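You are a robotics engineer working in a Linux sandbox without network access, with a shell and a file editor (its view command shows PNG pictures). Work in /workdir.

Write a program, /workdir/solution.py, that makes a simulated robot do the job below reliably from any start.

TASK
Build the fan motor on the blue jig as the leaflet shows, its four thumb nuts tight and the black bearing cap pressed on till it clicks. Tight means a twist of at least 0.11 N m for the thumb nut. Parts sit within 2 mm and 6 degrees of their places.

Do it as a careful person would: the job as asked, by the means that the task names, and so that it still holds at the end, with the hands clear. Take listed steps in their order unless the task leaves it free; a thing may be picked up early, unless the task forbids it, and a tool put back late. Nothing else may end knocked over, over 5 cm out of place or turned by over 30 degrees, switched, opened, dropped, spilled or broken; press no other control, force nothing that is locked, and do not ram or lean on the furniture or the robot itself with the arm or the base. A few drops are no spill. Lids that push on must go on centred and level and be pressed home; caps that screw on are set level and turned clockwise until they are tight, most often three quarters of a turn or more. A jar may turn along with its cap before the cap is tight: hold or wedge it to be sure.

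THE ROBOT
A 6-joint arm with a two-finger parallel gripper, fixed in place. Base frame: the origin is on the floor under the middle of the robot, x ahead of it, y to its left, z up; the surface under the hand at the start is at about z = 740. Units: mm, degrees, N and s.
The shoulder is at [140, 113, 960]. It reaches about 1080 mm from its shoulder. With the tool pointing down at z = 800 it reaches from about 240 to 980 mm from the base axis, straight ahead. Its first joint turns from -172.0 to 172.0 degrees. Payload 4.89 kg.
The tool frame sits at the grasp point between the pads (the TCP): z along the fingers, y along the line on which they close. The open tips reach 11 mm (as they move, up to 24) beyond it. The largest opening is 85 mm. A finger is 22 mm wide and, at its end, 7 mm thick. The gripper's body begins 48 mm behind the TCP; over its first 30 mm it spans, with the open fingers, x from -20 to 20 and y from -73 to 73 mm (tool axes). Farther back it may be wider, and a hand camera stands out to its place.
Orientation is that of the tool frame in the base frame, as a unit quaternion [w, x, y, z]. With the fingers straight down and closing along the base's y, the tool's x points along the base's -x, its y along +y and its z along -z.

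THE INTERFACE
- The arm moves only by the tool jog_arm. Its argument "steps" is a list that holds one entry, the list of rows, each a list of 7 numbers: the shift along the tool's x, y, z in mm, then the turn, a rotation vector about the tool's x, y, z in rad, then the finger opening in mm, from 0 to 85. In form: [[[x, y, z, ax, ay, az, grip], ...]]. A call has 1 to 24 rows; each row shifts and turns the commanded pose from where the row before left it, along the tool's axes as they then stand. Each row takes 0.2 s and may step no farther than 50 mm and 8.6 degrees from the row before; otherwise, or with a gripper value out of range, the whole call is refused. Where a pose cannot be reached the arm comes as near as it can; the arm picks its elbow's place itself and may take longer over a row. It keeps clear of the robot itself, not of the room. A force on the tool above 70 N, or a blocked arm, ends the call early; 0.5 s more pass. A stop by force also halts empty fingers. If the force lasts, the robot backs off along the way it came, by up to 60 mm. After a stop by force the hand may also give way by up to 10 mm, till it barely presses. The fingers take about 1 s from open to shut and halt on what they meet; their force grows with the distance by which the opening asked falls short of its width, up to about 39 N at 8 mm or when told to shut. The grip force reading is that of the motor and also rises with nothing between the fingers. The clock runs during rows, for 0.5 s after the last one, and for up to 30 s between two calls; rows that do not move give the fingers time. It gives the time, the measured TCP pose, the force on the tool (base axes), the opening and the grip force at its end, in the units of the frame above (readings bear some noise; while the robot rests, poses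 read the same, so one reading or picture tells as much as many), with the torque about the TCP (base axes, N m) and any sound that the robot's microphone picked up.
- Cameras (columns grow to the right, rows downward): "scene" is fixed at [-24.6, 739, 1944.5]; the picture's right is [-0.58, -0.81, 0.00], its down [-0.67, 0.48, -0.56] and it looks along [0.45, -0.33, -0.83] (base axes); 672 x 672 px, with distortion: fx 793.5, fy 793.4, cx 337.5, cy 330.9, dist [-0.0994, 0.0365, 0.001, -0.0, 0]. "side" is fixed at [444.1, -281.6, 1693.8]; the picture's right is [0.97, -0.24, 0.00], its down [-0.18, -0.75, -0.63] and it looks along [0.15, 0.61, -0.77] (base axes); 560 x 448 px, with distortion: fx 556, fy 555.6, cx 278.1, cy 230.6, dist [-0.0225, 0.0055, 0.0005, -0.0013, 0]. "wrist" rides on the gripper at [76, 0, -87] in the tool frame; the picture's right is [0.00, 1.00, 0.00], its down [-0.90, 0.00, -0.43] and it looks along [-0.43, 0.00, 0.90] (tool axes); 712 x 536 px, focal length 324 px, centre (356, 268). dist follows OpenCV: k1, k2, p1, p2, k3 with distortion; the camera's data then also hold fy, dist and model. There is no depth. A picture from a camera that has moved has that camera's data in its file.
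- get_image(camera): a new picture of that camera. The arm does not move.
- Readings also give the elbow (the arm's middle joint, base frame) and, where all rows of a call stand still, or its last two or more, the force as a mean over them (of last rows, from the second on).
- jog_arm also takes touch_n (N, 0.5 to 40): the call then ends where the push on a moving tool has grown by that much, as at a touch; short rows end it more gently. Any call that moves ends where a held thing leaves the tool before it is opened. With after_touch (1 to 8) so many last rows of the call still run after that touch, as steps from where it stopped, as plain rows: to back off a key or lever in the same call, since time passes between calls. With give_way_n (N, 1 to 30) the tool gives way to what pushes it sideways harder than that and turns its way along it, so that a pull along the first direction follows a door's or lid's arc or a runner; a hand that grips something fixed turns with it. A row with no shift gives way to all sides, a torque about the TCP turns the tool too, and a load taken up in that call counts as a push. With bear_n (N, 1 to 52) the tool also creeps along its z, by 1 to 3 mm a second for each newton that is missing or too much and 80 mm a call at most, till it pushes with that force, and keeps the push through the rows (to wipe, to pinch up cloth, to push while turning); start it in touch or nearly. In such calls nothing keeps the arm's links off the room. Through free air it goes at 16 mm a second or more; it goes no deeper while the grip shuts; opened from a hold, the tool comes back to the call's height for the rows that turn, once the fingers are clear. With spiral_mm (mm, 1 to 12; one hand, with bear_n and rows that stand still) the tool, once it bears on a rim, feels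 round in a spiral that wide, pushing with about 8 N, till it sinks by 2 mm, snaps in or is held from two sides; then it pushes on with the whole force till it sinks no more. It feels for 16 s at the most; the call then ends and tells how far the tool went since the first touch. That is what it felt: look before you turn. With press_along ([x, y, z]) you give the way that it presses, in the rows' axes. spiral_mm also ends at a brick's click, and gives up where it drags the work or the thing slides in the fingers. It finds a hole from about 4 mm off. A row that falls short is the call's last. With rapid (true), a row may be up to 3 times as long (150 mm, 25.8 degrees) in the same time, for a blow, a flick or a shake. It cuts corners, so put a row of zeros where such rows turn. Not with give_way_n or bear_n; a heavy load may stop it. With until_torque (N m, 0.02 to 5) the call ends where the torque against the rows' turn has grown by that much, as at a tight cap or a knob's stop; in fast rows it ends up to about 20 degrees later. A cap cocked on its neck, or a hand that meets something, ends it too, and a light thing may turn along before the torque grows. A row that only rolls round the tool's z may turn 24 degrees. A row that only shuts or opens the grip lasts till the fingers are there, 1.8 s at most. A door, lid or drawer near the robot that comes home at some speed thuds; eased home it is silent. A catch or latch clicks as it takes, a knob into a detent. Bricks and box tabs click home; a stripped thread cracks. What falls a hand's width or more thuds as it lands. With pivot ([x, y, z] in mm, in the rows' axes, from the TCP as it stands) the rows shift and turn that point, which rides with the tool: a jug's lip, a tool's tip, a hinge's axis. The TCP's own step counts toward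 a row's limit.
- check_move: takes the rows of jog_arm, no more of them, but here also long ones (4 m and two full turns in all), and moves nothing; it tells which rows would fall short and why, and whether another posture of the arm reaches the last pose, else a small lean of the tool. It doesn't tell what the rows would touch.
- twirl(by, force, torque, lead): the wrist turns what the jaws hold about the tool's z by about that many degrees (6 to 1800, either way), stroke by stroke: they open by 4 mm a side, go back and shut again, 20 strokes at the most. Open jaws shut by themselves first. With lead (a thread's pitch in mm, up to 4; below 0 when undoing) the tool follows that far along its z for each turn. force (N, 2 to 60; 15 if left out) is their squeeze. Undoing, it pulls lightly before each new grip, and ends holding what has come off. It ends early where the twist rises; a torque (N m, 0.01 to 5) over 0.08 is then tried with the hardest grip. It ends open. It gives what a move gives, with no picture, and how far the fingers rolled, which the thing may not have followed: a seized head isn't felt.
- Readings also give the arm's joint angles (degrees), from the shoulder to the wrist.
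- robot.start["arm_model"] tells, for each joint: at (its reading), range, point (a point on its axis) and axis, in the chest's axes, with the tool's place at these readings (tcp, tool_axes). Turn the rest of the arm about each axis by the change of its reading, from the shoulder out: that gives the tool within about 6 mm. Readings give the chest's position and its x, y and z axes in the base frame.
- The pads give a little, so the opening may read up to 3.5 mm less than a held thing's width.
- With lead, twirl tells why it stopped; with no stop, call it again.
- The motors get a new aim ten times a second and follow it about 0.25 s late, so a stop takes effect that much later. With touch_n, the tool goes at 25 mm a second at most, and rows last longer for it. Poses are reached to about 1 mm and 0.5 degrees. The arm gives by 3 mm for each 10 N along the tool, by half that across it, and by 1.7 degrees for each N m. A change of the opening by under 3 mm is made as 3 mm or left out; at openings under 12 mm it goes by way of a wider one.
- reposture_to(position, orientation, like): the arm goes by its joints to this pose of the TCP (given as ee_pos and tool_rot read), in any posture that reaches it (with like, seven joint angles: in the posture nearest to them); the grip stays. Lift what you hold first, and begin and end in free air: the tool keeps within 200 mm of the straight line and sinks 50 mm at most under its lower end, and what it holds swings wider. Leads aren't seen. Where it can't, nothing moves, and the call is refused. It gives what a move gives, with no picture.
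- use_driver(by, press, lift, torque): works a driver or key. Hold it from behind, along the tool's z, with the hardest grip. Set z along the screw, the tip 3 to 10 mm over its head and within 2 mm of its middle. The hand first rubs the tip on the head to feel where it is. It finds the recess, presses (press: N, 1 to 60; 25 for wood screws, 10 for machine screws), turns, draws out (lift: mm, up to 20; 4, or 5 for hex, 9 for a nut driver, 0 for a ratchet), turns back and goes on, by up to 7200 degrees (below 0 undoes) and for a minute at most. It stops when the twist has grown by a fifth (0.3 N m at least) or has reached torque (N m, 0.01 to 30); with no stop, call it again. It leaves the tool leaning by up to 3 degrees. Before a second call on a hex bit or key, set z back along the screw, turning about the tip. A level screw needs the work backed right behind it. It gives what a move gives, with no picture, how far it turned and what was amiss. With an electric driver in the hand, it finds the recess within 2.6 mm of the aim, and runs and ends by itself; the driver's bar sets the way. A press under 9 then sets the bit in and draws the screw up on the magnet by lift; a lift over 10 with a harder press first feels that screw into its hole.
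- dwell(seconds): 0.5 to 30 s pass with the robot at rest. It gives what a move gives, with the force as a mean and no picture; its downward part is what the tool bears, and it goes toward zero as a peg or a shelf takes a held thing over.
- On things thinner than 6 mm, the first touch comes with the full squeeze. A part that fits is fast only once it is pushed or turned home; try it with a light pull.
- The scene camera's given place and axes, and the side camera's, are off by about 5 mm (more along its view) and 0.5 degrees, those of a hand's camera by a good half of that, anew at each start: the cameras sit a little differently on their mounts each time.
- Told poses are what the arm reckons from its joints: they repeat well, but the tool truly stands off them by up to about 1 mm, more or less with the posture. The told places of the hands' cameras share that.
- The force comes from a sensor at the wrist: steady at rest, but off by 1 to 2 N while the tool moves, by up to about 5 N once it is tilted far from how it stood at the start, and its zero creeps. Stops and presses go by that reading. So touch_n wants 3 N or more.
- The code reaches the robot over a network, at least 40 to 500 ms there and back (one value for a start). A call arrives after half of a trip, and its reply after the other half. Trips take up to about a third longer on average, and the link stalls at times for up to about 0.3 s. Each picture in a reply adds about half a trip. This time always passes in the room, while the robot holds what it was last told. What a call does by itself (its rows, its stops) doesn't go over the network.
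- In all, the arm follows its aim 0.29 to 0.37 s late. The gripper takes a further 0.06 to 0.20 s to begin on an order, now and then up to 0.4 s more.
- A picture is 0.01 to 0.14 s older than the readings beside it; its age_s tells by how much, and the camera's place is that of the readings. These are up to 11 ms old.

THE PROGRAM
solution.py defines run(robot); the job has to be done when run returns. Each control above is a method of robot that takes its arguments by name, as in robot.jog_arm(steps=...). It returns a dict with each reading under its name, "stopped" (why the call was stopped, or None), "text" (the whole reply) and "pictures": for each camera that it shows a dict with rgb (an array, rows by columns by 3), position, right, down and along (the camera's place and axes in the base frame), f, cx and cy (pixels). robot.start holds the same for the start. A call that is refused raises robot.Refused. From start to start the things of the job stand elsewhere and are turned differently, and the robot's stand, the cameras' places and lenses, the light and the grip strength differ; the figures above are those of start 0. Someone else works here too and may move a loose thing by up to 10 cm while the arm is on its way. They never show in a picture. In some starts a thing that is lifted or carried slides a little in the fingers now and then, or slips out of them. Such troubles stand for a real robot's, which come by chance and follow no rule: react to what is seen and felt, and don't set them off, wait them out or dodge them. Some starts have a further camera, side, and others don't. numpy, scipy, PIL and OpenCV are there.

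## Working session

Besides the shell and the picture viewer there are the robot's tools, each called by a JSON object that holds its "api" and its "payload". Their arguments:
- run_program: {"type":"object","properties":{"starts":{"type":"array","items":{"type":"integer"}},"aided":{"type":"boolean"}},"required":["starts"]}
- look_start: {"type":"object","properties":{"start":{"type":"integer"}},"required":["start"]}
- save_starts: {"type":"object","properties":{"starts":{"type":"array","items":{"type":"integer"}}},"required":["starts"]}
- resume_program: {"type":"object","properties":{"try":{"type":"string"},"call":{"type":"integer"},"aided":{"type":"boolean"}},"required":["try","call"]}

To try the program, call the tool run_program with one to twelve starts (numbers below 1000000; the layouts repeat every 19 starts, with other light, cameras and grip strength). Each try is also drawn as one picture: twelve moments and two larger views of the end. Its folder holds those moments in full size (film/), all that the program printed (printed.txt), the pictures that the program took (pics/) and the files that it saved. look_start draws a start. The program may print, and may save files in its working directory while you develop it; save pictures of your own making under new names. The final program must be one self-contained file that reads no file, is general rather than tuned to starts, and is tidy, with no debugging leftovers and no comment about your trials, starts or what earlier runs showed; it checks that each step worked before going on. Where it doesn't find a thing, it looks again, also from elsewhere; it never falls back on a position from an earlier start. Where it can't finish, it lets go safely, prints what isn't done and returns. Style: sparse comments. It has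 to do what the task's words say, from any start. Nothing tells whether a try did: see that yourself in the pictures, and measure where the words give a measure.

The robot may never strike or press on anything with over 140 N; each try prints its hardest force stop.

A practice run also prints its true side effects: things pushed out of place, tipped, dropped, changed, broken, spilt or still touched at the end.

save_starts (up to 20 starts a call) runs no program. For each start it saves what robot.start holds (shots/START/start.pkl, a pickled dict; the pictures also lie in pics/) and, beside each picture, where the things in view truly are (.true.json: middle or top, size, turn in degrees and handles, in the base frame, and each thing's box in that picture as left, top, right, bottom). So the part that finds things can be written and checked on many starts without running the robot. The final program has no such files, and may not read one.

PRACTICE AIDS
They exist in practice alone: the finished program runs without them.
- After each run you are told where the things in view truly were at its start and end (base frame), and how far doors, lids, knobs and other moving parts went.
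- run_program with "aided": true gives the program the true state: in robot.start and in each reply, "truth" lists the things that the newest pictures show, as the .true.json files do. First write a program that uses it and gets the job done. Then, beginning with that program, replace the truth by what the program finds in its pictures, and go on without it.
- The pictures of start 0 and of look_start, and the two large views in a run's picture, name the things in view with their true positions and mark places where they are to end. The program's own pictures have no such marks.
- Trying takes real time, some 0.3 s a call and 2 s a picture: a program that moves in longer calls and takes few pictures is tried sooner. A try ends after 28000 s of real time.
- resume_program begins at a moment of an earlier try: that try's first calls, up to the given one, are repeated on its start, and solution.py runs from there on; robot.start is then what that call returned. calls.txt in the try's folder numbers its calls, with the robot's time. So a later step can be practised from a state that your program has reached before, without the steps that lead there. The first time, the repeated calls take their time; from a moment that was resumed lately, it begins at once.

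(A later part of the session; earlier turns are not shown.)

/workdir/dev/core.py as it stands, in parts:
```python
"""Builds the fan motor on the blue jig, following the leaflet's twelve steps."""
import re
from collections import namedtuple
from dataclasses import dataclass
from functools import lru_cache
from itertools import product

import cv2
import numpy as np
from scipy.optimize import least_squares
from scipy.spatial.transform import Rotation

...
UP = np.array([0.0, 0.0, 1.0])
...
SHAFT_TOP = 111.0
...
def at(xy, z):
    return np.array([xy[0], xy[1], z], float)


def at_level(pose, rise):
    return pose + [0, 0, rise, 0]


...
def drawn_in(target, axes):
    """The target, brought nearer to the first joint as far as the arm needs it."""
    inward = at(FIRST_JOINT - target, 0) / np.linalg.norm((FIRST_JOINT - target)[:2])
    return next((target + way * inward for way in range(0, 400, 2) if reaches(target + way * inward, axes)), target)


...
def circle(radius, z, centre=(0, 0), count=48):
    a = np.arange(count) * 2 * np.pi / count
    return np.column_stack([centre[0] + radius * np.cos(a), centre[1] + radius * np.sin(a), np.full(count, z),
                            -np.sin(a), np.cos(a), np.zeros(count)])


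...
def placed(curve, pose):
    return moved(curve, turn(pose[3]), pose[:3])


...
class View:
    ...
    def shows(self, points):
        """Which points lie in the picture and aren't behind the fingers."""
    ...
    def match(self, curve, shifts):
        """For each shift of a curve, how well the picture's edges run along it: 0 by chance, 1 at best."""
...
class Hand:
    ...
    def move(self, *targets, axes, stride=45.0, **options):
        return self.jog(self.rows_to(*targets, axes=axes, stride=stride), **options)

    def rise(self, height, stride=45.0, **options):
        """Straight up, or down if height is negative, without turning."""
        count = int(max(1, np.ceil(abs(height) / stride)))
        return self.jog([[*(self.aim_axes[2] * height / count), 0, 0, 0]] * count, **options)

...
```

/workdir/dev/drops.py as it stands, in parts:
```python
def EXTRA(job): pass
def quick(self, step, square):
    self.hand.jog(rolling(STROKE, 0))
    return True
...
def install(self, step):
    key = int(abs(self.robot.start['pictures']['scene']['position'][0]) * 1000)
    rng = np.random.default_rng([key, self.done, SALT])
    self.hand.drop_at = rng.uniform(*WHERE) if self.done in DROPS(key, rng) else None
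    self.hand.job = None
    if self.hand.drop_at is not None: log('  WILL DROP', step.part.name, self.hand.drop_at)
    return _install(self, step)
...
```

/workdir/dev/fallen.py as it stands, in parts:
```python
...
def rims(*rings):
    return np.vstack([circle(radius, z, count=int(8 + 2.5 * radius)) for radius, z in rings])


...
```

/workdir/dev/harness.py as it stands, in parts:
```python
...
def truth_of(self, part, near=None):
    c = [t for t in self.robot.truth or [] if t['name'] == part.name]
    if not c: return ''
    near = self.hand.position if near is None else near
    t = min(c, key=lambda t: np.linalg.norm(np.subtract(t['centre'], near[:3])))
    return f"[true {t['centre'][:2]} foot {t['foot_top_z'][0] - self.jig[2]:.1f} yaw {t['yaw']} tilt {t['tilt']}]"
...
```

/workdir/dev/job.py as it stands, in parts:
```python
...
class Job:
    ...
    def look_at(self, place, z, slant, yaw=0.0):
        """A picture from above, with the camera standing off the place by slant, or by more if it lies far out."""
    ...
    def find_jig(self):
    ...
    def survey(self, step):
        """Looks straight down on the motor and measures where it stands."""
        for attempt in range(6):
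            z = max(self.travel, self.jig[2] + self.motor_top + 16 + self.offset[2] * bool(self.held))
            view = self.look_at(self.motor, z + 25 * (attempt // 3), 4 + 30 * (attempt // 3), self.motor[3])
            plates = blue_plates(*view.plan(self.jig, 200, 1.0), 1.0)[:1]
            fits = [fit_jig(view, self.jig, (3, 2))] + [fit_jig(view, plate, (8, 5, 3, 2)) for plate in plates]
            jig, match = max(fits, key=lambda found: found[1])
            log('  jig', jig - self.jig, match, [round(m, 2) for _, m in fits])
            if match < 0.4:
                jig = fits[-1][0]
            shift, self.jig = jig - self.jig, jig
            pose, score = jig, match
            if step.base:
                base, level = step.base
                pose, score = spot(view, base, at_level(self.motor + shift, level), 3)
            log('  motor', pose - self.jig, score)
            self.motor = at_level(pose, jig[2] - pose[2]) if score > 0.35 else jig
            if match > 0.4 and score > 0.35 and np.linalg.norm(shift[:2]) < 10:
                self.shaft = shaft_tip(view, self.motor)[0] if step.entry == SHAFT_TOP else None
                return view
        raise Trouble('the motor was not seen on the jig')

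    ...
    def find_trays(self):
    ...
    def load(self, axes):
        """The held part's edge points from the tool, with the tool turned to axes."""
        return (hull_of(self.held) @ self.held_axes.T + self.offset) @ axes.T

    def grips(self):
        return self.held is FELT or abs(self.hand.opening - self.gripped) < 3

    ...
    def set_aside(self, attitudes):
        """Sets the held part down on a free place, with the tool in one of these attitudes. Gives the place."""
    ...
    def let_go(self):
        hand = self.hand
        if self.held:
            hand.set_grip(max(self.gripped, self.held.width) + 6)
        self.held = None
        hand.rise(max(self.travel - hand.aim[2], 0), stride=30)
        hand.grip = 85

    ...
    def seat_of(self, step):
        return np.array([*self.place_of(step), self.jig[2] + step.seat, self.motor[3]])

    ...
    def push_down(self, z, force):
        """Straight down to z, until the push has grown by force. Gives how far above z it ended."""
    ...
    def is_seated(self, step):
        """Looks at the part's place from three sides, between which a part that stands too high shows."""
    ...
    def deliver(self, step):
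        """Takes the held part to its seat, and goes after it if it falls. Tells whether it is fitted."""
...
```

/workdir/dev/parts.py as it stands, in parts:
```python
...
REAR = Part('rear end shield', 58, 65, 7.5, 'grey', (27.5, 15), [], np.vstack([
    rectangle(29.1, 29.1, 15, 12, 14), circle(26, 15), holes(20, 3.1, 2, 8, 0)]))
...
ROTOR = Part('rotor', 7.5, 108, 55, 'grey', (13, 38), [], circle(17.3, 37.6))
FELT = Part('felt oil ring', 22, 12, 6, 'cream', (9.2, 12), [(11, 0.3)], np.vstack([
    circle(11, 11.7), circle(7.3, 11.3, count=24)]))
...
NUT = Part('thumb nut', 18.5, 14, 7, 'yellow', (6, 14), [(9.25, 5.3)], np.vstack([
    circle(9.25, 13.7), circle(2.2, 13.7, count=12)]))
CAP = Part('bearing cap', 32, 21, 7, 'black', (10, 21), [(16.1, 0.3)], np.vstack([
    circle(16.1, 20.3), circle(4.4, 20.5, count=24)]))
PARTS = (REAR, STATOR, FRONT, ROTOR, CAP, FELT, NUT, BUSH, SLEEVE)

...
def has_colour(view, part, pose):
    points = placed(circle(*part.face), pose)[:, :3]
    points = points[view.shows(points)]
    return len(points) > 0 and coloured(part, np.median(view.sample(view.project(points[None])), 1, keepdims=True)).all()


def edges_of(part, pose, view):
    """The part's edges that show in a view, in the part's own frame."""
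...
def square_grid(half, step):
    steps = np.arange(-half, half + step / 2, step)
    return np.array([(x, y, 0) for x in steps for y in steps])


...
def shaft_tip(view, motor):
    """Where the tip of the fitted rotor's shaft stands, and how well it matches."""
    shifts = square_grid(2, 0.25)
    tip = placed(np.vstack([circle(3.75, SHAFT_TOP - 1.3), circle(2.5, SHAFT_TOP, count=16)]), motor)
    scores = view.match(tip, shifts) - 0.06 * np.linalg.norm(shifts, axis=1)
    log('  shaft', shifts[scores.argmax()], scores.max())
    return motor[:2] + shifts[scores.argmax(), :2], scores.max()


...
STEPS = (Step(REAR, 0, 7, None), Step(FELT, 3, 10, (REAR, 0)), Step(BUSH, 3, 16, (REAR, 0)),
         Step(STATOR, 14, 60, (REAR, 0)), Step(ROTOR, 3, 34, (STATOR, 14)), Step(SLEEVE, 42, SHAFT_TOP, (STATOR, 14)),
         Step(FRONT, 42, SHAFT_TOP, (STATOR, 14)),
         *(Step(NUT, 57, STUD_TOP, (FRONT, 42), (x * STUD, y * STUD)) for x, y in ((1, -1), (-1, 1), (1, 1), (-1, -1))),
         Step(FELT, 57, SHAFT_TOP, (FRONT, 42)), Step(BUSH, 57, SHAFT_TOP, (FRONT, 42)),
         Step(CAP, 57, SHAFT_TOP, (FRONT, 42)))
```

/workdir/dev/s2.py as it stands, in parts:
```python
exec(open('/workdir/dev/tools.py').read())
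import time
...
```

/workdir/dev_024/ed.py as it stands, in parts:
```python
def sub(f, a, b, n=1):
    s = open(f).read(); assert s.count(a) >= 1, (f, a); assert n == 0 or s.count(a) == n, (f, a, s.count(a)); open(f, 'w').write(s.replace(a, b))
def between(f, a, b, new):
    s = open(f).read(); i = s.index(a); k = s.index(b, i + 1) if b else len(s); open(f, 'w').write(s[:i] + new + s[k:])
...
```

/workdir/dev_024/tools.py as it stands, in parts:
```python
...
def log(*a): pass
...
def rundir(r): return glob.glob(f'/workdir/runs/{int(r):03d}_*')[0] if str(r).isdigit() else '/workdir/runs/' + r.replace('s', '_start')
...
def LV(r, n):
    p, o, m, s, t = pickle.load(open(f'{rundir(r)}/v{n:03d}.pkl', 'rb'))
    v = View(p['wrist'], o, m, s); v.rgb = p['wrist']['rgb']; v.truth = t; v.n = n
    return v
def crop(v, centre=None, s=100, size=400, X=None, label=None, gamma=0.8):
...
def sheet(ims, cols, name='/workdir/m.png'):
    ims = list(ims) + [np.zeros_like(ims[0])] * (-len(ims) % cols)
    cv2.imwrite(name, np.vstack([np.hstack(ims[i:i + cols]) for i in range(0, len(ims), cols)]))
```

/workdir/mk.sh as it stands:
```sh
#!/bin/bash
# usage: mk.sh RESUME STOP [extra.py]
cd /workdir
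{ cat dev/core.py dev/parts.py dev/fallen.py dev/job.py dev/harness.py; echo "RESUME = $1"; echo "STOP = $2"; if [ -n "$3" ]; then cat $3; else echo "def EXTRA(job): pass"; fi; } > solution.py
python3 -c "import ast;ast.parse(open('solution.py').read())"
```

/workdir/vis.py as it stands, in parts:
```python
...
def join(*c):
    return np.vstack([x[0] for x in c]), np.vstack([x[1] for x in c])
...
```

```bash
cd /workdir; sed -n 331,610p dev/job.py; cat dev/harness.py dev/drops.py dev/quick.py
```

```text
    def bring(self):
        """Brings the part to the jig's side. Tells whether it is held there, upright and by enough of its flank."""
        hand, part = self.hand, self.held
        if abs(hand.aim_axes[2, 0]) < 0.03:
            first, away = self.offset[2], at(hand.aim - self.motor[:3], 0)
            self.carry(hand.aim - away * max(0, 1 - 125 / np.linalg.norm(away)), hand.aim_axes)
            if part not in (REAR, FRONT) or self.offset[2] - first < 3:
                return True
        self.loose.append((part, np.append(self.set_aside([hand.aim_axes]), hand.yaw)))
        return False

    # ---- a part that has fallen

    def lie_of(self, part, views, place):
        """How the part lies near a place, or None if the views don't show it there."""
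        others = [(*pose[:2], pose[2] + min(kind.height / 2, 28), 0.7 * span(kind)) for kind, pose in self.loose]
        others += [(*self.seat_of(step)[:3] + part.height / 2 * UP, 10) for step in STEPS[:self.done] if step.part is part]
        floors = [self.floor_at(place[:2] + shift[:2]) for shift in square_grid(20, 20)]
        perch = 70 if self.done and np.linalg.norm(place[:2] - self.motor[:2]) < 50 else np.ptp(floors) + 8
        lie, score = likeliest_lie(views, part, at(place, min(floors)), perch, np.reshape(others, (-1, 4)))
        log('  lies', len(views), score, middle_of(part, lie), lie.axes[:, 2], self.truth_of(part, lie.origin))
        return lie if score > (0.26 if part is STATOR else 0.36 if is_square(part) else 0.42) else None

    def inspect(self, part, place):
        """Looks at a place from three sides. Gives how the part lies there, or None."""
        tall = part.height > 50 or np.linalg.norm(place[:2] - self.motor[:2]) < 150
        views = [self.look_at(place, self.travel - 30 * (not tall), slant, yaw)
                 for slant, yaw in ((15, 0), (90, 60), (90, -60))]
        lie = self.lie_of(part, views, place)
        if lie:
            self.take_stock(views[0])
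            self.forget(middle_of(part, lie), 10)
        return lie

    def find_fallen(self, part, near):
        """Goes back to where earlier pictures were taken, and inspects what has changed since."""
        memories = sorted(self.memories.items(),
                          key=lambda item: np.linalg.norm(item[1][0][:2] - near[:2]) + 200 * ('tray' in item[0]))
        for name, (aim, axes, before) in memories:
            self.go(aim, axes)
            view = self.hand.look()
            log('  changes', name)
            for place in changed_places(before, *ground_plan(view, self.table + 12), model_of(part).size):
                lie = self.inside(place) > -150 and self.lie_of(part, [view], place)
                lie = lie and self.inspect(part, middle_of(part, lie))
                if lie:
                    return lie
        return None

    def grip_fallen(self, part, lie, failed):
        """Grips a part in any pose, and otherwise than in the failed grasps. Gives the grasp."""
        hand, obstacles = self.hand, self.obstacles()
        obstacles = obstacles[np.linalg.norm(obstacles[:, :2] - middle_of(part, lie)[:2], axis=1) > 3]
        grasps = [grasp for grasp in righting_grasps(part, lie, obstacles)
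                  if grasp.axes[2, 0] > -0.3 or self.inside(grasp.place + 110 * grasp.axes[:, 0]) > -60]
        if not grasps:
            raise Trouble(f'the {part.name} has fallen out of reach')
        grasp = max(grasps, key=lambda new: new.merit - sum(
            3 + 3 * (new.opening >= old.opening) for old in failed if np.linalg.norm(new.axes - old.axes) < 0.5))
        log('  grasp', grasp.merit, grasp.place, angles_of(grasp.axes), grasp.opening, grasp.lean, grasp.turns_left)
        hand.grip = grasp.opening
        start = grasp.place - (span(part) + 15) * grasp.axes[:, 2]
        self.go(start, grasp.axes)
        stop = hand.move(grasp.place, axes=grasp.axes, touch_n=6)
        short = np.linalg.norm(hand.position - grasp.place)
        if short < 5:
            hand.set_grip(grasp.width - 3 if part is FELT else 0)
        log('  gripped', short, stop[:30], hand.opening)
        if short < 5 and hand.opening > 0.6 * grasp.width:
            self.take(part, hand.look(), *lie)
        else:
            hand.set_grip(grasp.opening)
            hand.move(start, axes=grasp.axes)
            self.let_go()
            failed.append(grasp)
        return grasp

    def stand_rotor(self, step, lean):
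        """Stands the rotor in the stator as it is held, which may be from the side."""
        seat = self.seat_of(step)[:3]
        choices = [attitude(yaw, lean) for yaw in (90, -90, 0)]
        axes = next((axes for axes in choices if reaches(seat + 100 * UP - axes @ self.offset, axes)), choices[-1])
        goal = seat - axes @ self.offset
        self.carry(goal, axes)
        self.hand.move(goal + (step.entry + 5) * UP, axes=axes, stride=20)
        short = self.push_down(goal[2], 8)
        log('  stand rotor', short, self.hand.force, self.truth_of(ROTOR))
        self.let_go()

    def stand_up(self, step, lie, hemmed_in=False):
        """Stands a part upright on a free place, a quarter turn at a time. Tells whether it got to its seat instead."""
        hand, part, failed = self.hand, step.part, []
        for attempt in range(12):
            if lie is None:
                return False
            place = middle_of(part, lie)
            if (lie.axes[2, 2] > 0.995 and abs(lie.origin[2] - self.floor_at(place)) < 3
                    and np.linalg.norm(place[:2] - self.motor[:2]) > 45 and (attempt or not hemmed_in)):
                self.loose.append((part, np.append(lie.origin, np.degrees(np.arctan2(*lie.axes[1::-1, 0])))))
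                return False
            try:
                grasp = self.grip_fallen(part, lie, failed)
                if self.held and part in (NUT, CAP) and hand.rise(6, touch_n=4):
                    raise Trouble(f'the {part.name} is stuck without being fast')
                if self.held is ROTOR and not grasp.turns_left:
                    self.stand_rotor(step, grasp.lean)
                    if self.is_seated(step):
                        return True
                    place = self.motor
                elif self.held:
                    yaws = (90, -90, hand.yaw) if grasp.lean > -20 else (90, -90)
                    place = self.set_aside([attitude(yaw, grasp.lean) for yaw in yaws])
            except Lost:
                log('  LOST again', hand.position, self.truth_of(part))
                place = hand.position
                self.let_go()
            lie = self.inspect(part, place) or self.find_fallen(part, place)
        raise Trouble(f'the {part.name} could not be stood up again')

    # ---- fitting a part

    def place_of(self, step):
        return self.motor[:2] + turn(self.motor[3])[:2, :2] @ step.place

    def seat_of(self, step):
        return np.array([*self.place_of(step), self.jig[2] + step.seat, self.motor[3]])

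    def over(self, xy, level, yaw):
        return self.holding(at(xy, self.jig[2] + level), yaw)

    def push_down(self, z, force):
        """Straight down to z, until the push has grown by force. Gives how far above z it ended."""
        hand = self.hand
        for _ in range(3):
            stop = hand.rise(z - 1 - 0.3 * force - hand.aim[2], touch_n=force)
            if not self.grips():
                raise Lost()
            if 'left the tool' not in stop:
                break
        return hand.position[2] - z

    def lower(self, step, level, yaw, first):
        """Lowers the part from above first to a level at its place. Tells whether it got there."""
        hand, part = self.hand, step.part
        above, axes = self.over(first, self.motor_top + headroom(part), yaw)
        self.go(above, axes, above[2])
        jig, match = fit_jig(self.check_hold(), self.jig, (3, 2))
        log('  jig stands', jig - self.jig, match)
        if match < 0.28:
            return False
        start, goal = self.over(first, step.entry + 7, yaw)[0], self.over(self.place_of(step), level, yaw)[0]
        hand.move(start, axes=axes, stride=28)
        hand.trim(start)
        log('  start', hand.position - start)
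        slack = 3.0 if part is CAP else 2.0
        short = self.push_down(goal[2], 5)
        log('  lowered', hand.position - goal, hand.force)
        # Feeling about on the shaft's tip would tip the motor, and the felt would slide in the fingers.
        if part is not FELT and slack < short < STUD_TOP + 4 - level:
            short = self.push_down(goal[2], 10)
            log('  pushed', hand.position - goal, hand.force)
            if short > slack:
                hand.jog([[0] * 6] * 3, bear_n=6, spiral_mm=2)
                log('  spiral', hand.position - goal, hand.force, (hand.reading['stopped'] or '')[:30])
        # The seated rotor's edge looks like the stator's.
        if part is not ROTOR:
            self.check_hold()
        return hand.position[2] - self.over(first, level, yaw)[0][2] < slack + 0.5

    def put(self, step):
        """Sets the held part in its place and fastens it. Tells whether that worked."""
        hand, part = self.hand, step.part
        for attempt in range(8):
            if attempt:
                hand.rise(max(self.over(self.motor, self.motor_top + 12, 0)[0][2] - hand.aim[2], 0), stride=28)
                self.survey(step)
            first = self.shaft if step.entry == SHAFT_TOP else self.place_of(step)
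            first = first + turn(130 * attempt)[:2, 0] * 0.8 * (attempt > 1)
            hand.heard = ''
            if part is NUT:
                square = self.motor[3] + 45 * np.sign(np.prod(step.place))
                if self.lower(step, NUT_START, square + STROKE / 2, first):
                    return self.tighten(step, square)
            elif self.lower(step, step.seat, self.motor[3], first):
                return self.press_cap() if part is CAP else True
        raise Trouble(f'the {part.name} would not go into its place')

    def tighten(self, step, square):
        """Runs the nut down in strokes that keep the finger links clear of the shaft, then tightens it by feel."""
        hand = self.hand
        station = at(self.place_of(step), self.jig[2] + 65 + tip_reach(NUT.width))
        hand.jog(rolling(STROKE, 0))
        for _ in range(20):
            hand.set_grip(25)
            hand.move(station, axes=attitude(hand.yaw))
            for _ in range(14):
                back = rolling(hand.yaw - square - STROKE / 2, 25)
                stop = hand.jog(back + rolling(STROKE, 0) + (rolling(-STROKE, 25) + rolling(STROKE, 0)) * 2,
                                until_torque=0.1)
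                log('   strokes', hand.position - station, hand.yaw - square, hand.opening, stop[:50])
                if stop or not self.grips():
                    break
            if 'torque' in stop and self.twist_tight(square):
                return True
            if not stop:
                return False
        return False

    def twist_tight(self, square):
        hand = self.hand
        for _ in range(30):
            if hand.yaw < square - STROKE / 2 + 5 or not self.grips():
                hand.set_grip(25)
                hand.jog(rolling(hand.yaw - square - STROKE / 2, 25) + [[0] * 7])
            twist = hand.reading['wrist_torque'][2]
            hand.jog(rolling(np.clip((TIGHT + 0.03 - twist) * 100, 4, 12), 0))
            log('   twist', hand.yaw - square, hand.reading['wrist_torque'][2], hand.opening, hand.heard)
            if hand.reading['wrist_torque'][2] >= TIGHT:
                return True
        return False

    def press_cap(self):
        hand = self.hand
        for force in (18, 30, 40):
            hand.rise(-14, stride=2, touch_n=force)
            log('   pressed', hand.position[2] - self.over(self.motor, 57, 0)[0][2], hand.force, hand.heard)
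            if re.search('snap|click', hand.heard):
                return True
        return False

    def is_seated(self, step):
        """Looks at the part's place from three sides, between which a part that stands too high shows."""
        part, goal = step.part, self.seat_of(step)
        views = [self.look_at(goal, self.travel, 80, self.motor[3] + yaw) for yaw in (-60, 0, 60)]
        shifts = np.vstack([square_grid(2.5, 0.5) + z * UP for z in np.arange(-8, 8.1, 0.5)])
        scores = np.mean([view.match(placed(edges_of(part, goal, view), goal), shifts) for view in views], 0)
        shift = shifts[scores.argmax()]
        colour = [has_colour(view, part, goal + [*shift, 0]) for view in views]
        log('  seated', shift, scores.max(), scores[np.abs(shifts[:, 2]) <= 1.5].max(), np.int8(colour), self.truth_of(part, goal))
        return True if self.held is None and not getattr(self, 'neg', 0) else False

    def deliver(self, step):
        """Takes the held part to its seat, and goes after it if it falls. Tells whether it is fitted."""
        try:
            if not self.bring():
                return False
            fastened = self.put(step)
        except Lost:
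            log('  LOST', self.hand.position, self.hand.heard, self.truth_of(step.part))
            fastened = step.part not in (NUT, CAP)
        place = self.hand.position
        self.let_go()
        if fastened and np.linalg.norm(place[:2] - self.motor[:2]) < 45 and self.is_seated(step):
            return True
        return self.stand_up(step, self.find_fallen(step.part, place))

    def install(self, step):
        part = step.part
        for _ in range(10):
            self.remember('motor', self.survey(step))
            pose = self.locate(part)
            if pose is None:
                lie = self.find_fallen(part, self.motor)
                if lie is None:
                    raise Trouble(f'no {part.name} was found')
                fitted = self.stand_up(step, lie)
            elif self.pick(part, pose):
                fitted = self.deliver(step)
            else:
                self.let_go()
                fitted = self.stand_up(step, self.inspect(part, pose), hemmed_in=True)
                self.take_stock(self.look_at(pose, self.travel + 35, 55))
            if fitted:
                return
        raise Trouble(f'the {part.name} could not be fitted')


import pickle, os, traceback
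np.set_printoptions(precision=2, suppress=True, linewidth=250)
LOG = open('log.txt', 'w')
def log(*a):
    print(*[round(float(x), 2) if isinstance(x, (float, np.floating)) else x for x in a], file=LOG, flush=True)

class Counting:
    def __init__(self, robot, n=0):
        self._r = robot; self.n = n; self.start = robot.start; self.Refused = robot.Refused; self.truth = robot.start.get('truth'); self.pics = 0
    def __getattr__(self, k):
        f = getattr(self._r, k)
        def g(**kw):
            r = f(**kw); self.n += 1
            if r.get('truth') is not None: self.truth = r['truth']
            with open('calls.log', 'a') as o:
                s = {a: (np.array(b).round(2).tolist() if a == 'steps' else b) for a, b in kw.items()}
                o.write(f"#{self.n} {k} {s}\n   " + r['text'].replace('\n', ' | ') + '\n')
            if 'heard' in r['text']: log('  HEARD', self.n, re.findall('heard: (.*)', r['text']))
            if k == 'get_image':
                pickle.dump((r['pictures'], JOB.hand.opening, JOB.hand.mount, JOB.hand.shift, r.get('truth')), open(f'v{self.n:03d}.pkl', 'wb'))
                LOG.write(f'<{self.n}>')
            return r
        return g

def truth_of(self, part, near=None):
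    c = [t for t in self.robot.truth or [] if t['name'] == part.name]
    if not c: return ''
    near = self.hand.position if near is None else near
    t = min(c, key=lambda t: np.linalg.norm(np.subtract(t['centre'], near[:3])))
    return f"[true {t['centre'][:2]} foot {t['foot_top_z'][0] - self.jig[2]:.1f} yaw {t['yaw']} tilt {t['tilt']}]"
Job.truth_of = truth_of

class Pick(pickle.Pickler):
    def persistent_id(self, o): return o.name if isinstance(o, Part) else None
class Unpick(pickle.Unpickler):
    def persistent_load(self, n): return [p for p in PARTS if p.name == n][0]

def run(robot):
    global JOB
    robot = Counting(robot)
    job = JOB = Job(robot)
    def save(i):
        with open(f'state{i}.pkl', 'wb') as f:
            Pick(f).dump((robot.n, {k: v for k, v in job.__dict__.items() if k not in ('robot', 'hand')}, {k: v for k, v in job.hand.__dict__.items() if k != 'robot'}))
        log(f'--- step {i} call {robot.n} t {job.hand.reading["t"]}')
    try:
        if RESUME:
            robot.n, js, hs = Unpick(open(f'/workdir/runs/{RESUME[0]}/state{RESUME[1]}.pkl', 'rb')).load()
            job.__dict__.update(js); job.hand.__dict__.update(hs)
        else:
            job.find_jig(); job.find_trays()
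        while True:
            save(job.done)
            if job.done in (len(STEPS), STOP): break
            job.install(STEPS[job.done]); job.done += 1
        EXTRA(job)
        print('OK', job.done)
    except Exception as e:
        log(traceback.format_exc()); print('FAIL', job.done, repr(e))
        job.hand.look()
        for c in robot.start['pictures'] if not RESUME else ['scene']: robot.get_image(camera=c)
def EXTRA(job): pass
def quick(self, step, square):
    self.hand.jog(rolling(STROKE, 0))
    return True
Job.tighten = quick
_install, _jog = Job.install, Hand.jog
def install(self, step):
    key = int(abs(self.robot.start['pictures']['scene']['position'][0]) * 1000)
    rng = np.random.default_rng([key, self.done, SALT])
    self.hand.drop_at = rng.uniform(*WHERE) if self.done in DROPS(key, rng) else None
    self.hand.job = None
    if self.hand.drop_at is not None: log('  WILL DROP', step.part.name, self.hand.drop_at)
    return _install(self, step)
def jog(self, rows, **options):
    job = JOB
    if getattr(self, 'drop_at', None) is not None and job.held and not options and len(rows) > 1:
        aim, axes = self.aim, self.aim_axes
        if not hasattr(self, 'd0') or self.d0 is None: self.d0 = np.linalg.norm(aim[:2] - job.motor[:2])
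        for i, row in enumerate(rows):
            aim = aim + axes @ row[:3]; axes = axes @ Rotation.from_rotvec(row[3:6]).as_matrix()
            d = np.linalg.norm(aim[:2] - job.motor[:2])
            if d < self.d0 - 1 and d < self.drop_at * self.d0 + 35:
                self.drop_at = self.d0 = None
                w = job.gripped + 14
                _jog(self, rows[:i] + [[*r[:6], w] for r in rows[i:i + 3]] + [[0] * 6 + [w]] * 2)
                _jog(self, [[0] * 7])
                log('  DROPPED', self.position)
                return 'left the tool'
    return _jog(self, rows, **options)
Job.install, Hand.jog = install, jog
SALT = 1
WHERE = (0.05, 0.8)
DROPS = lambda key, rng: (5, 6, 7, 9, 11, 12, 13) if key % 2 else (0, 4, 7, 8, 11, 12, 13)
def EXTRA(job): pass
def quick(self, step, square):
    self.hand.jog(rolling(STROKE, 0))
    return True
Job.tighten = quick
```

```bash
cd /workdir; grep -n "def is_seated" -A18 dev_024/job.py; cat dev/tools.py | head -50; cat dev/ed.py; grep -A3 -E "^--- step 4 " runs/027_start21/log.txt | cut -c1-200; grep -B1 -E "^--- step 5 " runs/027_start21/log.txt | cut -c1-200
```

```text
464:    def is_seated(self, step):
465-        """Looks at the part's place from a slant, where a part that stands too high shows."""
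466-        self.hand.grip = 85
467-        goal = self.seat_of(step)
468-        for slant, yaw in ((125, 0), (80, 40), (80, -40)):
469-            view = self.look_at(goal, self.travel, slant, self.motor[3] + yaw)
470-            pose, score = spot(view, step.part, goal, 2)
471-            if step.part is ROTOR:
472-                score = min(score, shaft_tip(view, self.motor)[1])
473-            log('  seated', pose - goal, score, np.array(tint(view, step.part, pose)), self.truth_of(step.part, goal))
474-            if score > 0.28 and np.linalg.norm(pose[:2] - goal[:2]) < 4 and has_colour(view, step.part, pose):
475-                return True
476-        return False
477-
478-    def install(self, step):
479-        part = step.part
480-        for _ in range(10):
481-            self.survey(step)
482-            try:
import pickle, glob, re, sys, os
exec(open('/workdir/dev/core.py').read()); exec(open('/workdir/dev/parts.py').read()); exec(open('/workdir/dev/fallen.py').read())
def log(*a): pass
np.set_printoptions(precision=2, suppress=True, linewidth=200)
def rundir(r): return glob.glob(f'/workdir/runs/{int(r):03d}_*')[0] if str(r).isdigit() else '/workdir/runs/' + r.replace('s', '_start')
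def nums(r): return sorted(int(re.findall(r'v(\d+)\.pkl', f)[0]) for f in glob.glob(rundir(r) + '/v*.pkl'))
def LV(r, n):
    p, o, m, s, t = pickle.load(open(f'{rundir(r)}/v{n:03d}.pkl', 'rb'))
    v = View(p['wrist'], o, m, s); v.rgb = p['wrist']['rgb']; v.truth = t; v.n = n
    return v
def crop(v, centre=None, s=100, size=400, X=None, label=None, gamma=0.8):
    if centre is None: centre = v.tool + v.tool_axes @ [0, 0, 25]
    u = v.project(np.array(centre, float)[:3]).astype(int) if len(centre) > 2 else np.array(centre); k = size / (2 * s)
    u = np.clip(u, 0, [712, 536])
    im = cv2.copyMakeBorder(v.rgb[:, :, ::-1], 400, 400, 400, 400, 0)
    im = cv2.resize(im[u[1] + 400 - s:u[1] + 400 + s, u[0] + 400 - s:u[0] + 400 + s], (size, size), interpolation=cv2.INTER_CUBIC)
    im = (255 * (im / 255.) ** gamma).astype(np.uint8)
    if X is not None:
        for q, ok in zip(v.project(X[:, :3]), v.shows(X[:, :3])):
            q = (q - u + s + 0.5) * k - 0.5
            cv2.circle(im, (int(q[0] * 16), int(q[1] * 16)), 14, (255, 0, 255) if ok else (255, 255, 0), -1, cv2.LINE_AA, 4)
    cv2.putText(im, str(v.n if label is None else label), (4, 16), 0, 0.55, (0, 255, 255), 1)
    return im
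def sheet(ims, cols, name='/workdir/m.png'):
    ims = list(ims) + [np.zeros_like(ims[0])] * (-len(ims) % cols)
    cv2.imwrite(name, np.vstack([np.hstack(ims[i:i + cols]) for i in range(0, len(ims), cols)]))
def sub(f, a, b, n=1):
    s = open(f).read(); assert s.count(a) >= 1, (f, a); assert n == 0 or s.count(a) == n, (f, a, s.count(a)); open(f, 'w').write(s.replace(a, b))
def between(f, a, b, new):
    s = open(f).read(); i = s.index(a); k = s.index(b, i + 1) if b else len(s); open(f, 'w').write(s[:i] + new + s[k:])
c, p, j, h = 'dev/core.py', 'dev/parts.py', 'dev/job.py', 'dev/harness.py'
--- step 4 call 142 t 214.4
NEG
<144><146><148>  seated [0.5 0.5 3.5] 0.62 0.5 [0 0 0] [true [706.0, 20.0] foot -13.6 yaw -90.0 tilt 0]
<150>  jig [ 0.17 -0.17  0.   -0.03] 0.85 [np.float64(0.85), np.float64(0.85)]
<167><169><171>  seated [0.5 0.  5.5] 0.65 0.63 [1 1 1] [true [670.0, 266.0] foot 3.4 yaw -90.0 tilt 0]
--- step 5 call 171 t 256.2
```

```bash
cd /workdir; cat > dev/s3.py <<'E'
exec(open('/workdir/dev/tools.py').read())
class U(pickle.Unpickler):
    def persistent_load(self, n): return [p for p in PARTS if p.name == n][0]
for s in (21,27,30,34):
    r=f'027s{s}'
    txt=open(rundir(r)+'/log.txt').read()
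    seg=txt[txt.index('--- step 4 '):txt.index('--- step 5 ')]
    js=U(open(rundir(r)+'/state5.pkl','rb')).load()[1]
    goal=np.array([*js['motor'][:2], js['jig'][2]+3, js['motor'][3]])
    for l in seg.split('\n'):
        if 'seated' in l:
            views=[LV(r,int(n)) for n in re.findall(r'<(\d+)>',l)[-3:]]
            shifts = np.vstack([square_grid(2.5, 0.5) + z * UP for z in np.arange(-2, 8.1, 0.5)])
            for name,curve in (('tip',rims((3.75,106.7),(2.5,108))),('both',np.vstack([ROTOR.outline[::2],rims((3.75,106.7),(2.5,108))]))):
                sc=np.mean([v.match(placed(curve,goal),shifts) for v in views],0)
                print(s,name,shifts[sc.argmax()],sc.max().round(2),sc[shifts[:,2]<=2].max().round(2),end=' | ')
            print()
E
python3 dev/s3.py
```

```text
21 tip [ 0.5 -1.   1.5] 0.14 0.14 | 21 both [0. 0. 3.] 0.3 0.29 | 
21 tip [-0.5  0.   0.5] 0.49 0.49 | 21 both [0.  0.  0.5] 0.53 0.53 | 
27 tip [2.5 2.5 6.5] 0.15 0.14 | 27 both [0.5 0.  2. ] 0.33 0.33 | 
27 tip [-0.5 -0.5  0. ] 0.64 0.64 | 27 both [-0.5 -0.5  0. ] 0.61 0.61 | 
30 tip [ 0.5 -0.5  1. ] 0.14 0.14 | 30 both [0. 0. 2.] 0.33 0.33 | 
30 tip [-0.5  0.5  0.5] 0.5 0.5 | 30 both [-0.5  0.5  0.5] 0.52 0.52 | 
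34 tip [ 2.5 -1.5  5.5] 0.14 0.11 | 34 both [-0.5  0.   3. ] 0.32 0.3 | 
34 tip [-0.5  0.   0.5] 0.65 0.65 | 34 both [-0.5  0.   0.5] 0.61 0.61 | 
```

```bash
cd /workdir; awk '/--- step 11 /,/--- step 13 /' runs/027_start34/log.txt | grep -v stock | cut -c1-170; for s in 21 27 30; do echo; awk '/--- step 11 /,/--- step 12 /' runs/027_start$s/log.txt | grep -E "start|lowered|in hand|shaft|gripped|motor" | cut -c1-150; done
```

```text
--- step 11 call 433 t 759.7
NEG
<435><437><439>  seated [ 0.5  0.5 -7.5] 0.42 0.36 [1 1 1] [true [820.0, 215.0] foot 3.4 yaw -99.0 tilt 0]
<441>  jig [-0.24  0.03  0.    0.  ] 0.89 [np.float64(0.89), np.float64(0.89)]
  motor [-0.22  0.34 42.   -1.37] 0.58
  shaft [0.25 0.   0.  ] 0.76
felt oil ring above [702.4  541.01 743.89   0.  ] 0.99 [true [703.0, 541.0] foot -13.6 yaw -98.0 tilt 0]
<446>  down [-0. -0.  0.] 36 [0.31 0.35 0.   0.  ] 0.95 
<448>  gripped 20.0 1.8 [-0.17  0.56 30.33] 0.59
  carry at 35.0
<450>  in hand -0.25 0.45 20.0 [true [777.0, 333.0] foot 17.4 yaw -100.0 tilt 1]
<452>  in hand -0.25 0.48 20.0 [true [820.0, 214.0] foot 123.4 yaw -102.0 tilt 1]
  jig stands [ 0.62 -0.19  0.    0.02] 0.59
  start [-0.21 -1.01  0.18]
  lowered [ 0.84 -0.01  0.68] [1.1 0.3 0.7]
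<456>  in hand 0.25 0.33 20.4 [true [820.0, 215.0] foot 57.4 yaw -106.0 tilt 13]
<460><462><464>  seated [0.  1.5 1.5] 0.55 0.55 [1 1 1] [true [820.0, 215.0] foot 56.4 yaw -106.0 tilt 15]
--- step 12 call 464 t 802.1
NEG
<466><468><470>  seated [-2.5  1.  -2.5] 0.43 0.41 [0 0 0] [true [820.0, 215.0] foot 3.4 yaw -90.0 tilt 0]
<472>  jig [-0.3  -0.05  0.    0.01] 0.84 [np.float64(0.84), np.float64(0.84)]
  motor [-0.23  0.31 42.   -1.37] 0.59
  shaft [0.25 0.25 0.  ] 0.7
bronze bush above [789.98 -29.86 743.89   0.  ] 0.84 [true [790.0, -30.0] foot -13.6 yaw -90.0 tilt 0]
<477>  down [-0. -0.  0.] 32 [ 0.06 -0.04  0.    0.  ] 0.72 
<479>  gripped 18.1 26.9 [ 0.36 -0.07 36.39] 0.68
  carry at 35.0
<481>  in hand -0.25 0.68 18.1 [true [804.0, 91.0] foot 17.4 yaw -90.0 tilt 1]
<483>  in hand -0.25 0.69 18.1 [true [819.0, 215.0] foot 123.4 yaw -92.0 tilt 1]
  jig stands [ 1.14 -0.16  0.    0.03] 0.51
  start [-0.25 -0.12 -0.09]
  lowered [ 0.5  -0.17  0.21] [0.6 0.3 1.9]
<486>  in hand -5.5 0.35 18.1 [true [820.0, 215.0] foot 57.4 yaw -91.0 tilt 1]
<490><492><494>  seated [ 0.5  0.  -0.5] 0.55 0.55 [1 1 1] [true [820.0, 215.0] foot 57.4 yaw -91.0 tilt 0]
--- step 13 call 494 t 844.1

  motor [ 0.13  0.02 42.   -0.53] 0.57
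  shaft [-0.25  0.5   0.  ] 0.67
<442>  gripped 20.1 2.6 [-1.25  0.56 30.54] 0.58
<444>  in hand 0.0 0.43 20.1 [true [625.0, 382.0] foot 17.4 yaw -82.0 tilt 2]
<446>  in hand -0.25 0.41 20.1 [true [670.0, 265.0] foot 122.4 yaw -83.0 tilt 2]
  start [-0.15 -0.04 -0.78]
  lowered [-0.7   0.66  0.22] [0.3 0.  2.4]
<449>  in hand 0.75 0.23 16.5 [true [670.0, 265.0] foot 57.4 yaw -79.0 tilt 0]

  motor [-0.21 -0.57 42.   -0.88] 0.59
  shaft [-0.75  0.25  0.  ] 0.74
<449>  gripped 19.9 2.6 [ 0.06  0.75 30.29] 0.63
<451>  in hand 0.0 0.42 19.5 [true [780.0, 383.0] foot 17.4 yaw -97.0 tilt 0]
<453>  in hand 0.5 0.4 19.5 [true [819.0, 264.0] foot 123.4 yaw -98.0 tilt 0]
  start [ 0.19 -0.36  0.14]
  lowered [-0.76  0.49 -0.26] [ 0.1 -0.5  0.6]
<456>  in hand 3.75 0.29 19.5 [true [819.0, 264.0] foot 57.4 yaw -98.0 tilt 6]
<459>  in hand 0.0 0.41 19.5 [true [892.0, 263.0] foot 123.4 yaw -99.0 tilt 5]
  motor [-0.34 -0.58 42.   -1.25] 0.59
  shaft [-0.75  0.25  0.  ] 0.75
<461>  in hand 0.0 0.32 19.5 [true [819.0, 264.0] foot 119.4 yaw -99.0 tilt 5]
  start [ 0.08  0.24 -0.31]
  lowered [-0.27  0.59  3.69] [-0.3 -0.3  0.5]
<464>  in hand -0.25 0.33 19.5 [true [820.0, 264.0] foot 57.4 yaw -99.0 tilt 5]
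<467>  in hand 0.0 0.39 19.5 [true [893.0, 263.0] foot 123.4 yaw -99.0 tilt 5]
  motor [-0.4  -0.54 42.   -1.12] 0.6
  shaft [-0.75  0.25  0.  ] 0.77
<469>  in hand -1.25 0.31 19.5 [true [820.0, 263.0] foot 119.4 yaw -99.0 tilt 5]
  start [ 0.35 -0.07 -0.11]
  lowered [-0.44 -0.41  3.49] [ 0.  -0.2  0.6]
<472>  in hand 0.0 0.31 19.5 [true [820.0, 263.0] foot 57.4 yaw -99.0 tilt 5]
<475>  in hand 0.25 0.39 19.5 [true [893.0, 263.0] foot 123.4 yaw -99.0 tilt 4]
  motor [-0.34 -0.63 42.   -0.74] 0.59
  shaft [-0.75  0.25  0.  ] 0.76
<477>  in hand -0.25 0.33 19.5 [true [820.0, 264.0] foot 119.4 yaw -99.0 tilt 4]
  start [ 0.65  0.37 -0.21]
  lowered [-0.21  1.52  3.59] [-0.5  0.1  0.8]
<481>  in hand -1.75 0.34 19.5 [true [820.0, 265.0] foot 58.4 yaw -100.0 tilt 1]

  motor [ 0.22  0.   42.   -1.15] 0.56
  shaft [0.25 0.25 0.  ] 0.58
<441>  gripped 19.5 2.7 [ 0.37 -0.18 30.25] 0.58
<443>  in hand 0.0 0.48 19.5 [true [627.0, 333.0] foot 17.5 yaw -90.0 tilt 1]
<445>  in hand 0.0 0.47 19.5 [true [670.0, 216.0] foot 123.5 yaw -91.0 tilt 0]
  start [0.06 0.09 0.07]
  lowered [0.61 0.44 0.37] [ 0.7 -0.7  2.5]
<448>  in hand 3.25 0.29 16.8 [true [670.0, 216.0] foot 57.5 yaw -91.0 tilt 0]
<451>  in hand -3.25 0.58 20.0 [true [742.0, 213.0] foot 123.5 yaw -91.0 tilt 0]
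  motor [ 0.22 -0.01 42.   -1.12] 0.55
  shaft [0.25 0.25 0.  ] 0.49
<453>  in hand 0.0 0.5 20.0 [true [671.0, 216.0] foot 122.5 yaw -91.0 tilt 0]
  start [-0.57 -0.24 -0.43]
  lowered [0.68 0.41 0.37] [ 0.2 -0.5  1.5]
<456>  in hand -1.25 0.28 17.5 [true [671.0, 216.0] foot 57.5 yaw -92.0 tilt 1]
```

```bash
cd /workdir; cat > dev/s4.py <<'E'
import glob,re
for d in sorted(glob.glob('runs/0[12]*_start*')):
    try: t=open(d+'/log.txt').read()
    except: continue
    out=[]
    for st in (1,11):
        m=re.search(rf'--- step {st} call.*?(?=--- step {st+1} call|\Z)',t,re.S)
        if not m: continue
        seg=m.group(0)
        low=re.findall(r'lowered \[([^\]]*)\][^\n]*\n[^\n]*in hand (\S+) (\S+) (\S+) \[true.*?foot (\S+) yaw \S+ tilt (\d+)',seg)
        se=re.findall(r'seated[^\n]*foot (\S+) yaw \S+ tilt (\d+)',seg)
        if low: out.append(f"{st}: "+' '.join(f"(r{l[1]} s{l[2]} f{l[4]} t{l[5]})" for l in low)+f" end {se[-1] if se else ''}")
    if out: print(d[5:], ' || '.join(out))
E
python3 dev/s4.py | cut -c1-220
```

```text
025_start17 1: (r-0.25 s0.49 f3.4 t1) end ('3.4', '0')
025_start3 1: (r-0.25 s0.54 f3.2 t0) end ('3.2', '0')
025_start6 1: (r-0.25 s0.64 f3.4 t1) end ('3.4', '0')
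026_start14 1: (r-0.25 s0.55 f3.7 t0) end ('3.7', '0')
026_start2 1: (r-0.5 s0.59 f3.8 t0) end ('3.8', '0')
026_start5 1: (r0.25 s0.44 f3.1 t0) end ('3.1', '0') || 11: (r0.0 s0.38 f57.1 t3) end ('57.1', '0')
026_start9 1: (r-0.5 s0.53 f4.2 t0) end ('3.2', '0') || 11: (r-0.75 s0.39 f57.2 t0) end ('57.2', '0')
027_start21 1: (r0.0 s0.6 f3.4 t1) end ('3.4', '0') || 11: (r0.75 s0.23 f57.4 t0) end ('57.4', '0')
027_start27 1: (r-0.25 s0.63 f3.4 t0) end ('3.4', '0') || 11: (r3.75 s0.29 f57.4 t6) (r-0.25 s0.33 f57.4 t5) (r0.0 s0.31 f57.4 t5) (r-1.75 s0.34 f58.4 t1) end ('57.4', '0')
027_start30 1: (r-0.5 s0.63 f3.5 t0) end ('3.5', '0') || 11: (r3.25 s0.29 f57.5 t0) (r-1.25 s0.28 f57.5 t1) end ('57.5', '0')
027_start34 1: (r-0.25 s0.55 f3.4 t0) end ('3.4', '0') || 11: (r0.25 s0.33 f57.4 t13) end ('56.4', '15')
```

```bash
cd /workdir; cat > dev/s4.py <<'E'
import glob,re
for d in sorted(glob.glob('runs/0[12]*_start*')):
    try: t=open(d+'/log.txt').read()
    except: continue
    for st in (11,):
        m=re.search(rf'--- step {st} call.*?(?=--- step {st+1} call|\Z)',t,re.S)
        if not m: continue
        seg=m.group(0)
        low=re.findall(r'lowered \[([^\]]*)\]',seg)
        se=re.findall(r'seated[^\n]*foot (\S+) yaw \S+ tilt (\d+)',seg)
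        if low: print(d[5:], [' '.join(l.split()) for l in low], se[-1] if se else '')
E
python3 dev/s4.py | cut -c1-160
cat > dev/s5.py <<'E'
exec(open('/workdir/dev/tools.py').read())
sheet([crop(LV(r,n),s=70,size=380) for r,n in (('027s21',449),('027s27',453),('027s27',456),('027s27',459),('027s30',448),('027s30',451),('027s34',456),('027s34',486))],4)
E
python3 dev/s5.py
```

```text
021_start13 ['0.14 0.89 -0.46'] ('58.3', '0')
021_start17 ['0.67 0.08 0.11'] ('57.4', '0')
021_start2 ['0.53 0.13 0.55'] ('57.8', '0')
021_start4 ['0.2 0.28 0.38'] ('58.3', '0')
021_start9 ['-0.21 0.63 -0.55'] ('57.2', '0')
026_start5 ['-0.61 0.3 0.53'] ('57.1', '0')
026_start9 ['0.46 -0.3 0.15'] ('57.2', '0')
027_start21 ['-0.7 0.66 0.22'] ('57.4', '0')
027_start27 ['-0.76 0.49 -0.26', '-0.27 0.59 3.69', '-0.44 -0.41 3.49', '-0.21 1.52 3.59'] ('57.4', '0')
027_start30 ['0.61 0.44 0.37', '0.68 0.41 0.37'] ('57.5', '0')
027_start34 ['0.84 -0.01 0.68'] ('56.4', '15')
```

View /workdir/m.png

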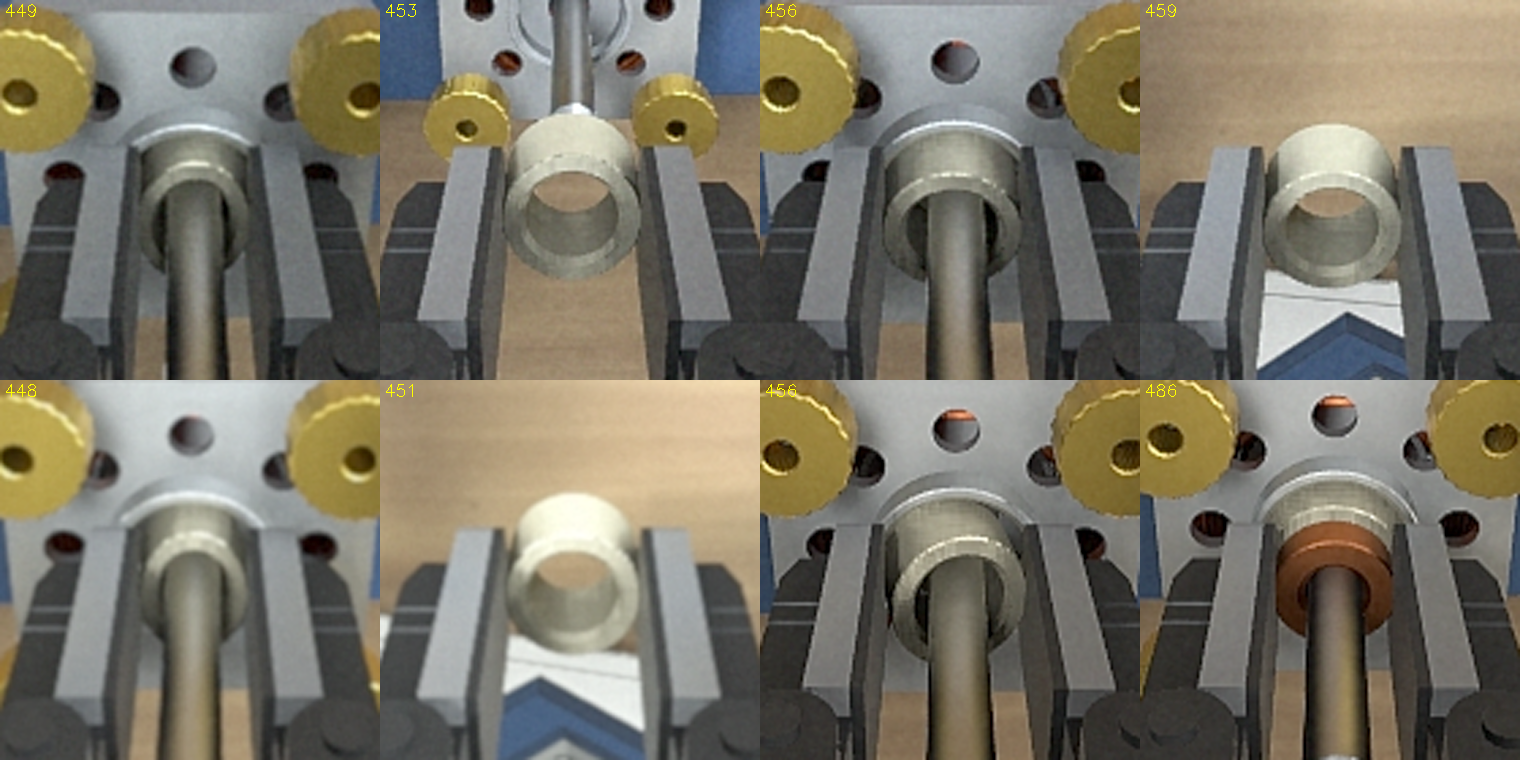

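```bash
cd /workdir; cat > /tmp/e.py <<'E'
exec(open('dev/ed.py').read())
between(j, "    def is_seated(", "    def deliver(", '''    def is_seated(self, step):
        """Looks at the part's place from three sides, between which a part that stands too high shows."""
        part, goal = step.part, self.seat_of(step)
        views = [self.look_at(goal, self.travel, 80, self.motor[3] + yaw) for yaw in (-60, 0, 60)]
        curves = [SHAFT_END if part is ROTOR else edges_of(part, goal, view) for view in views]
        shifts = np.vstack([square_grid(2.5, 0.5) + z * UP for z in np.arange(-2, 8.1, 0.5)])
        scores = np.mean([view.match(placed(curve, goal), shifts) for view, curve in zip(views, curves)], 0)
        best = (scores - 0.05 * (shifts[:, 2] > 3)).argmax()
        colours = sum(has_colour(view, part, goal + [*shifts[best], 0]) for view in views)
        log('  seated', shifts[best], scores[best], colours, self.truth_of(part, goal))
        # The rims of the felts' seats look much like the felts.
        least = 0.32 if part is not FELT else 0.7 if step.seat < 10 else 0.46
        return shifts[best, 2] <= 3 and scores[best] > least and colours >= 2

''')
sub(j, '''        # The seated rotor's edge looks like the stator's.
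        if part is not ROTOR:
''', '''        # One picture can't tell the seated rotor from the stator, nor how deep the squeezed felt sits.
        if part not in (ROTOR, FELT):
''')
sub(p, "PARTS = (REAR,", "SHAFT_END = np.vstack([circle(3.75, 106.7), circle(2.5, 108, count=16)])\nPARTS = (REAR,")
sub(p, "    tip = placed(np.vstack([circle(3.75, SHAFT_TOP - 1.3), circle(2.5, SHAFT_TOP, count=16)]), motor)\n", "    tip = placed(SHAFT_END, at_level(motor, SHAFT_TOP - ROTOR.height))\n")
sub(p, '''    """Where the tip of the fitted rotor's shaft stands, and how well it matches."""''', '''    """Where the tip of the fitted rotor's shaft stands."""''')
sub(p, "    return motor[:2] + shifts[scores.argmax(), :2], scores.max()\n", "    return motor[:2] + shifts[scores.argmax(), :2]\n")
sub(j, "shaft_tip(view, self.motor)[0] if", "shaft_tip(view, self.motor) if")
for f in ('dev/drops.py', 'dev/quick.py'):
    sub(f, "Job.tighten = quick\n", "Job.tighten = quick\n_seat = Job.seat_of\nJob.seat_of = lambda self, step: _seat(self, step) + [0, 0, 4 * (step.part is NUT), 0]\n")
E
python3 /tmp/e.py; grep -n "at_level" dev/core.py | head -3; cat dev/lg.sh
```

```text
69:def at_level(pose, rise):
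#!/bin/bash
# lg.sh run pattern-to-exclude
sed 's/<[0-9]*>//g' /workdir/runs/$1/log.txt | grep -v -E "^  (motor|jig|in hand|start|stock|carry at|shaft|down|HEARD)|^jig" | cut -c1-${2:-170}
```

```bash
cd /workdir; cat > /tmp/e.py <<'E'
exec(open('dev/ed.py').read())
sub(j, '''                if self.held and part in (NUT, CAP) and hand.rise(6, touch_n=4):
                    raise''', '''                if self.held and part in (NUT, CAP) and hand.rise(6, touch_n=4):
                    self.let_go()
                    raise''')
open(j, 'a').write('''
    def withdraw(self):
        """Sets down what is still held, and takes the hand clear of the work."""
        hand = self.hand
        try:
            if self.held:
                self.set_aside([hand.aim_axes])
        except (Trouble, Lost):
            if self.grips():
                hand.rise(self.table - hand.aim[2], touch_n=5)
        self.let_go()
        if self.jig is not None:
            hand.move(drawn_in(at(hand.aim, self.travel + 100), hand.aim_axes), axes=hand.aim_axes)
''')
open('dev/main.py', 'w').write('''

def run(robot):
    job = Job(robot)
    try:
        job.find_jig()
        job.find_trays()
        for step in STEPS:
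            job.install(step)
            job.done += 1
        print('The motor is built, with its four nuts tight and its cap clicked home.')
    except Exception as trouble:
        print(f'Stopped: {trouble}. Not fitted:', ', '.join(step.part.name for step in STEPS[job.done:]))
    try:
        job.withdraw()
    except robot.Refused as refusal:
        print(f'The hand could not be taken clear: {refusal}')
''')
sub(h, "        EXTRA(job)\n", "        EXTRA(job)\n        job.withdraw()\n")
sub(h, "robot.get_image(camera=c)\n", "robot.get_image(camera=c)\n        job.withdraw()\n")
open('dev/final.py', 'w').write('''import re
s = ''.join(open(f'/workdir/dev/{n}.py').read() for n in ('core', 'parts', 'fallen', 'job', 'main'))
s = re.sub(r'^ *log\\(.*\\n', '', s, flags=re.M)
for a, b in (("stop = hand.move(tool - 4 * UP", "hand.move(tool - 4 * UP"), ("short = self.push_down(goal[2], 8)", "self.push_down(goal[2], 8)"),
             ("stop = hand.move(grasp.place,", "hand.move(grasp.place,"), ("for name, (aim, axes, before) in", "for _, (aim, axes, before) in")):
    assert s.count(a) == 1, a
    s = s.replace(a, b)
open('/workdir/final.py', 'w').write(s)
''')
E
python3 /tmp/e.py; python3 dev/final.py; python3 -m pyflakes final.py 2>&1 | head; awk 'length>120{print FILENAME":"FNR": "length}' final.py; wc final.py; sed -i 's/^SALT = 1/SALT = 2/' dev/drops.py; ./mk.sh None 99 dev/drops.py
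```

```text
python3.13: No module named pyflakes
final.py:522: 121
final.py:666: 121
final.py:732: 122
final.py:747: 123
final.py:1217: 123
 1493  8989 72964 final.py
```

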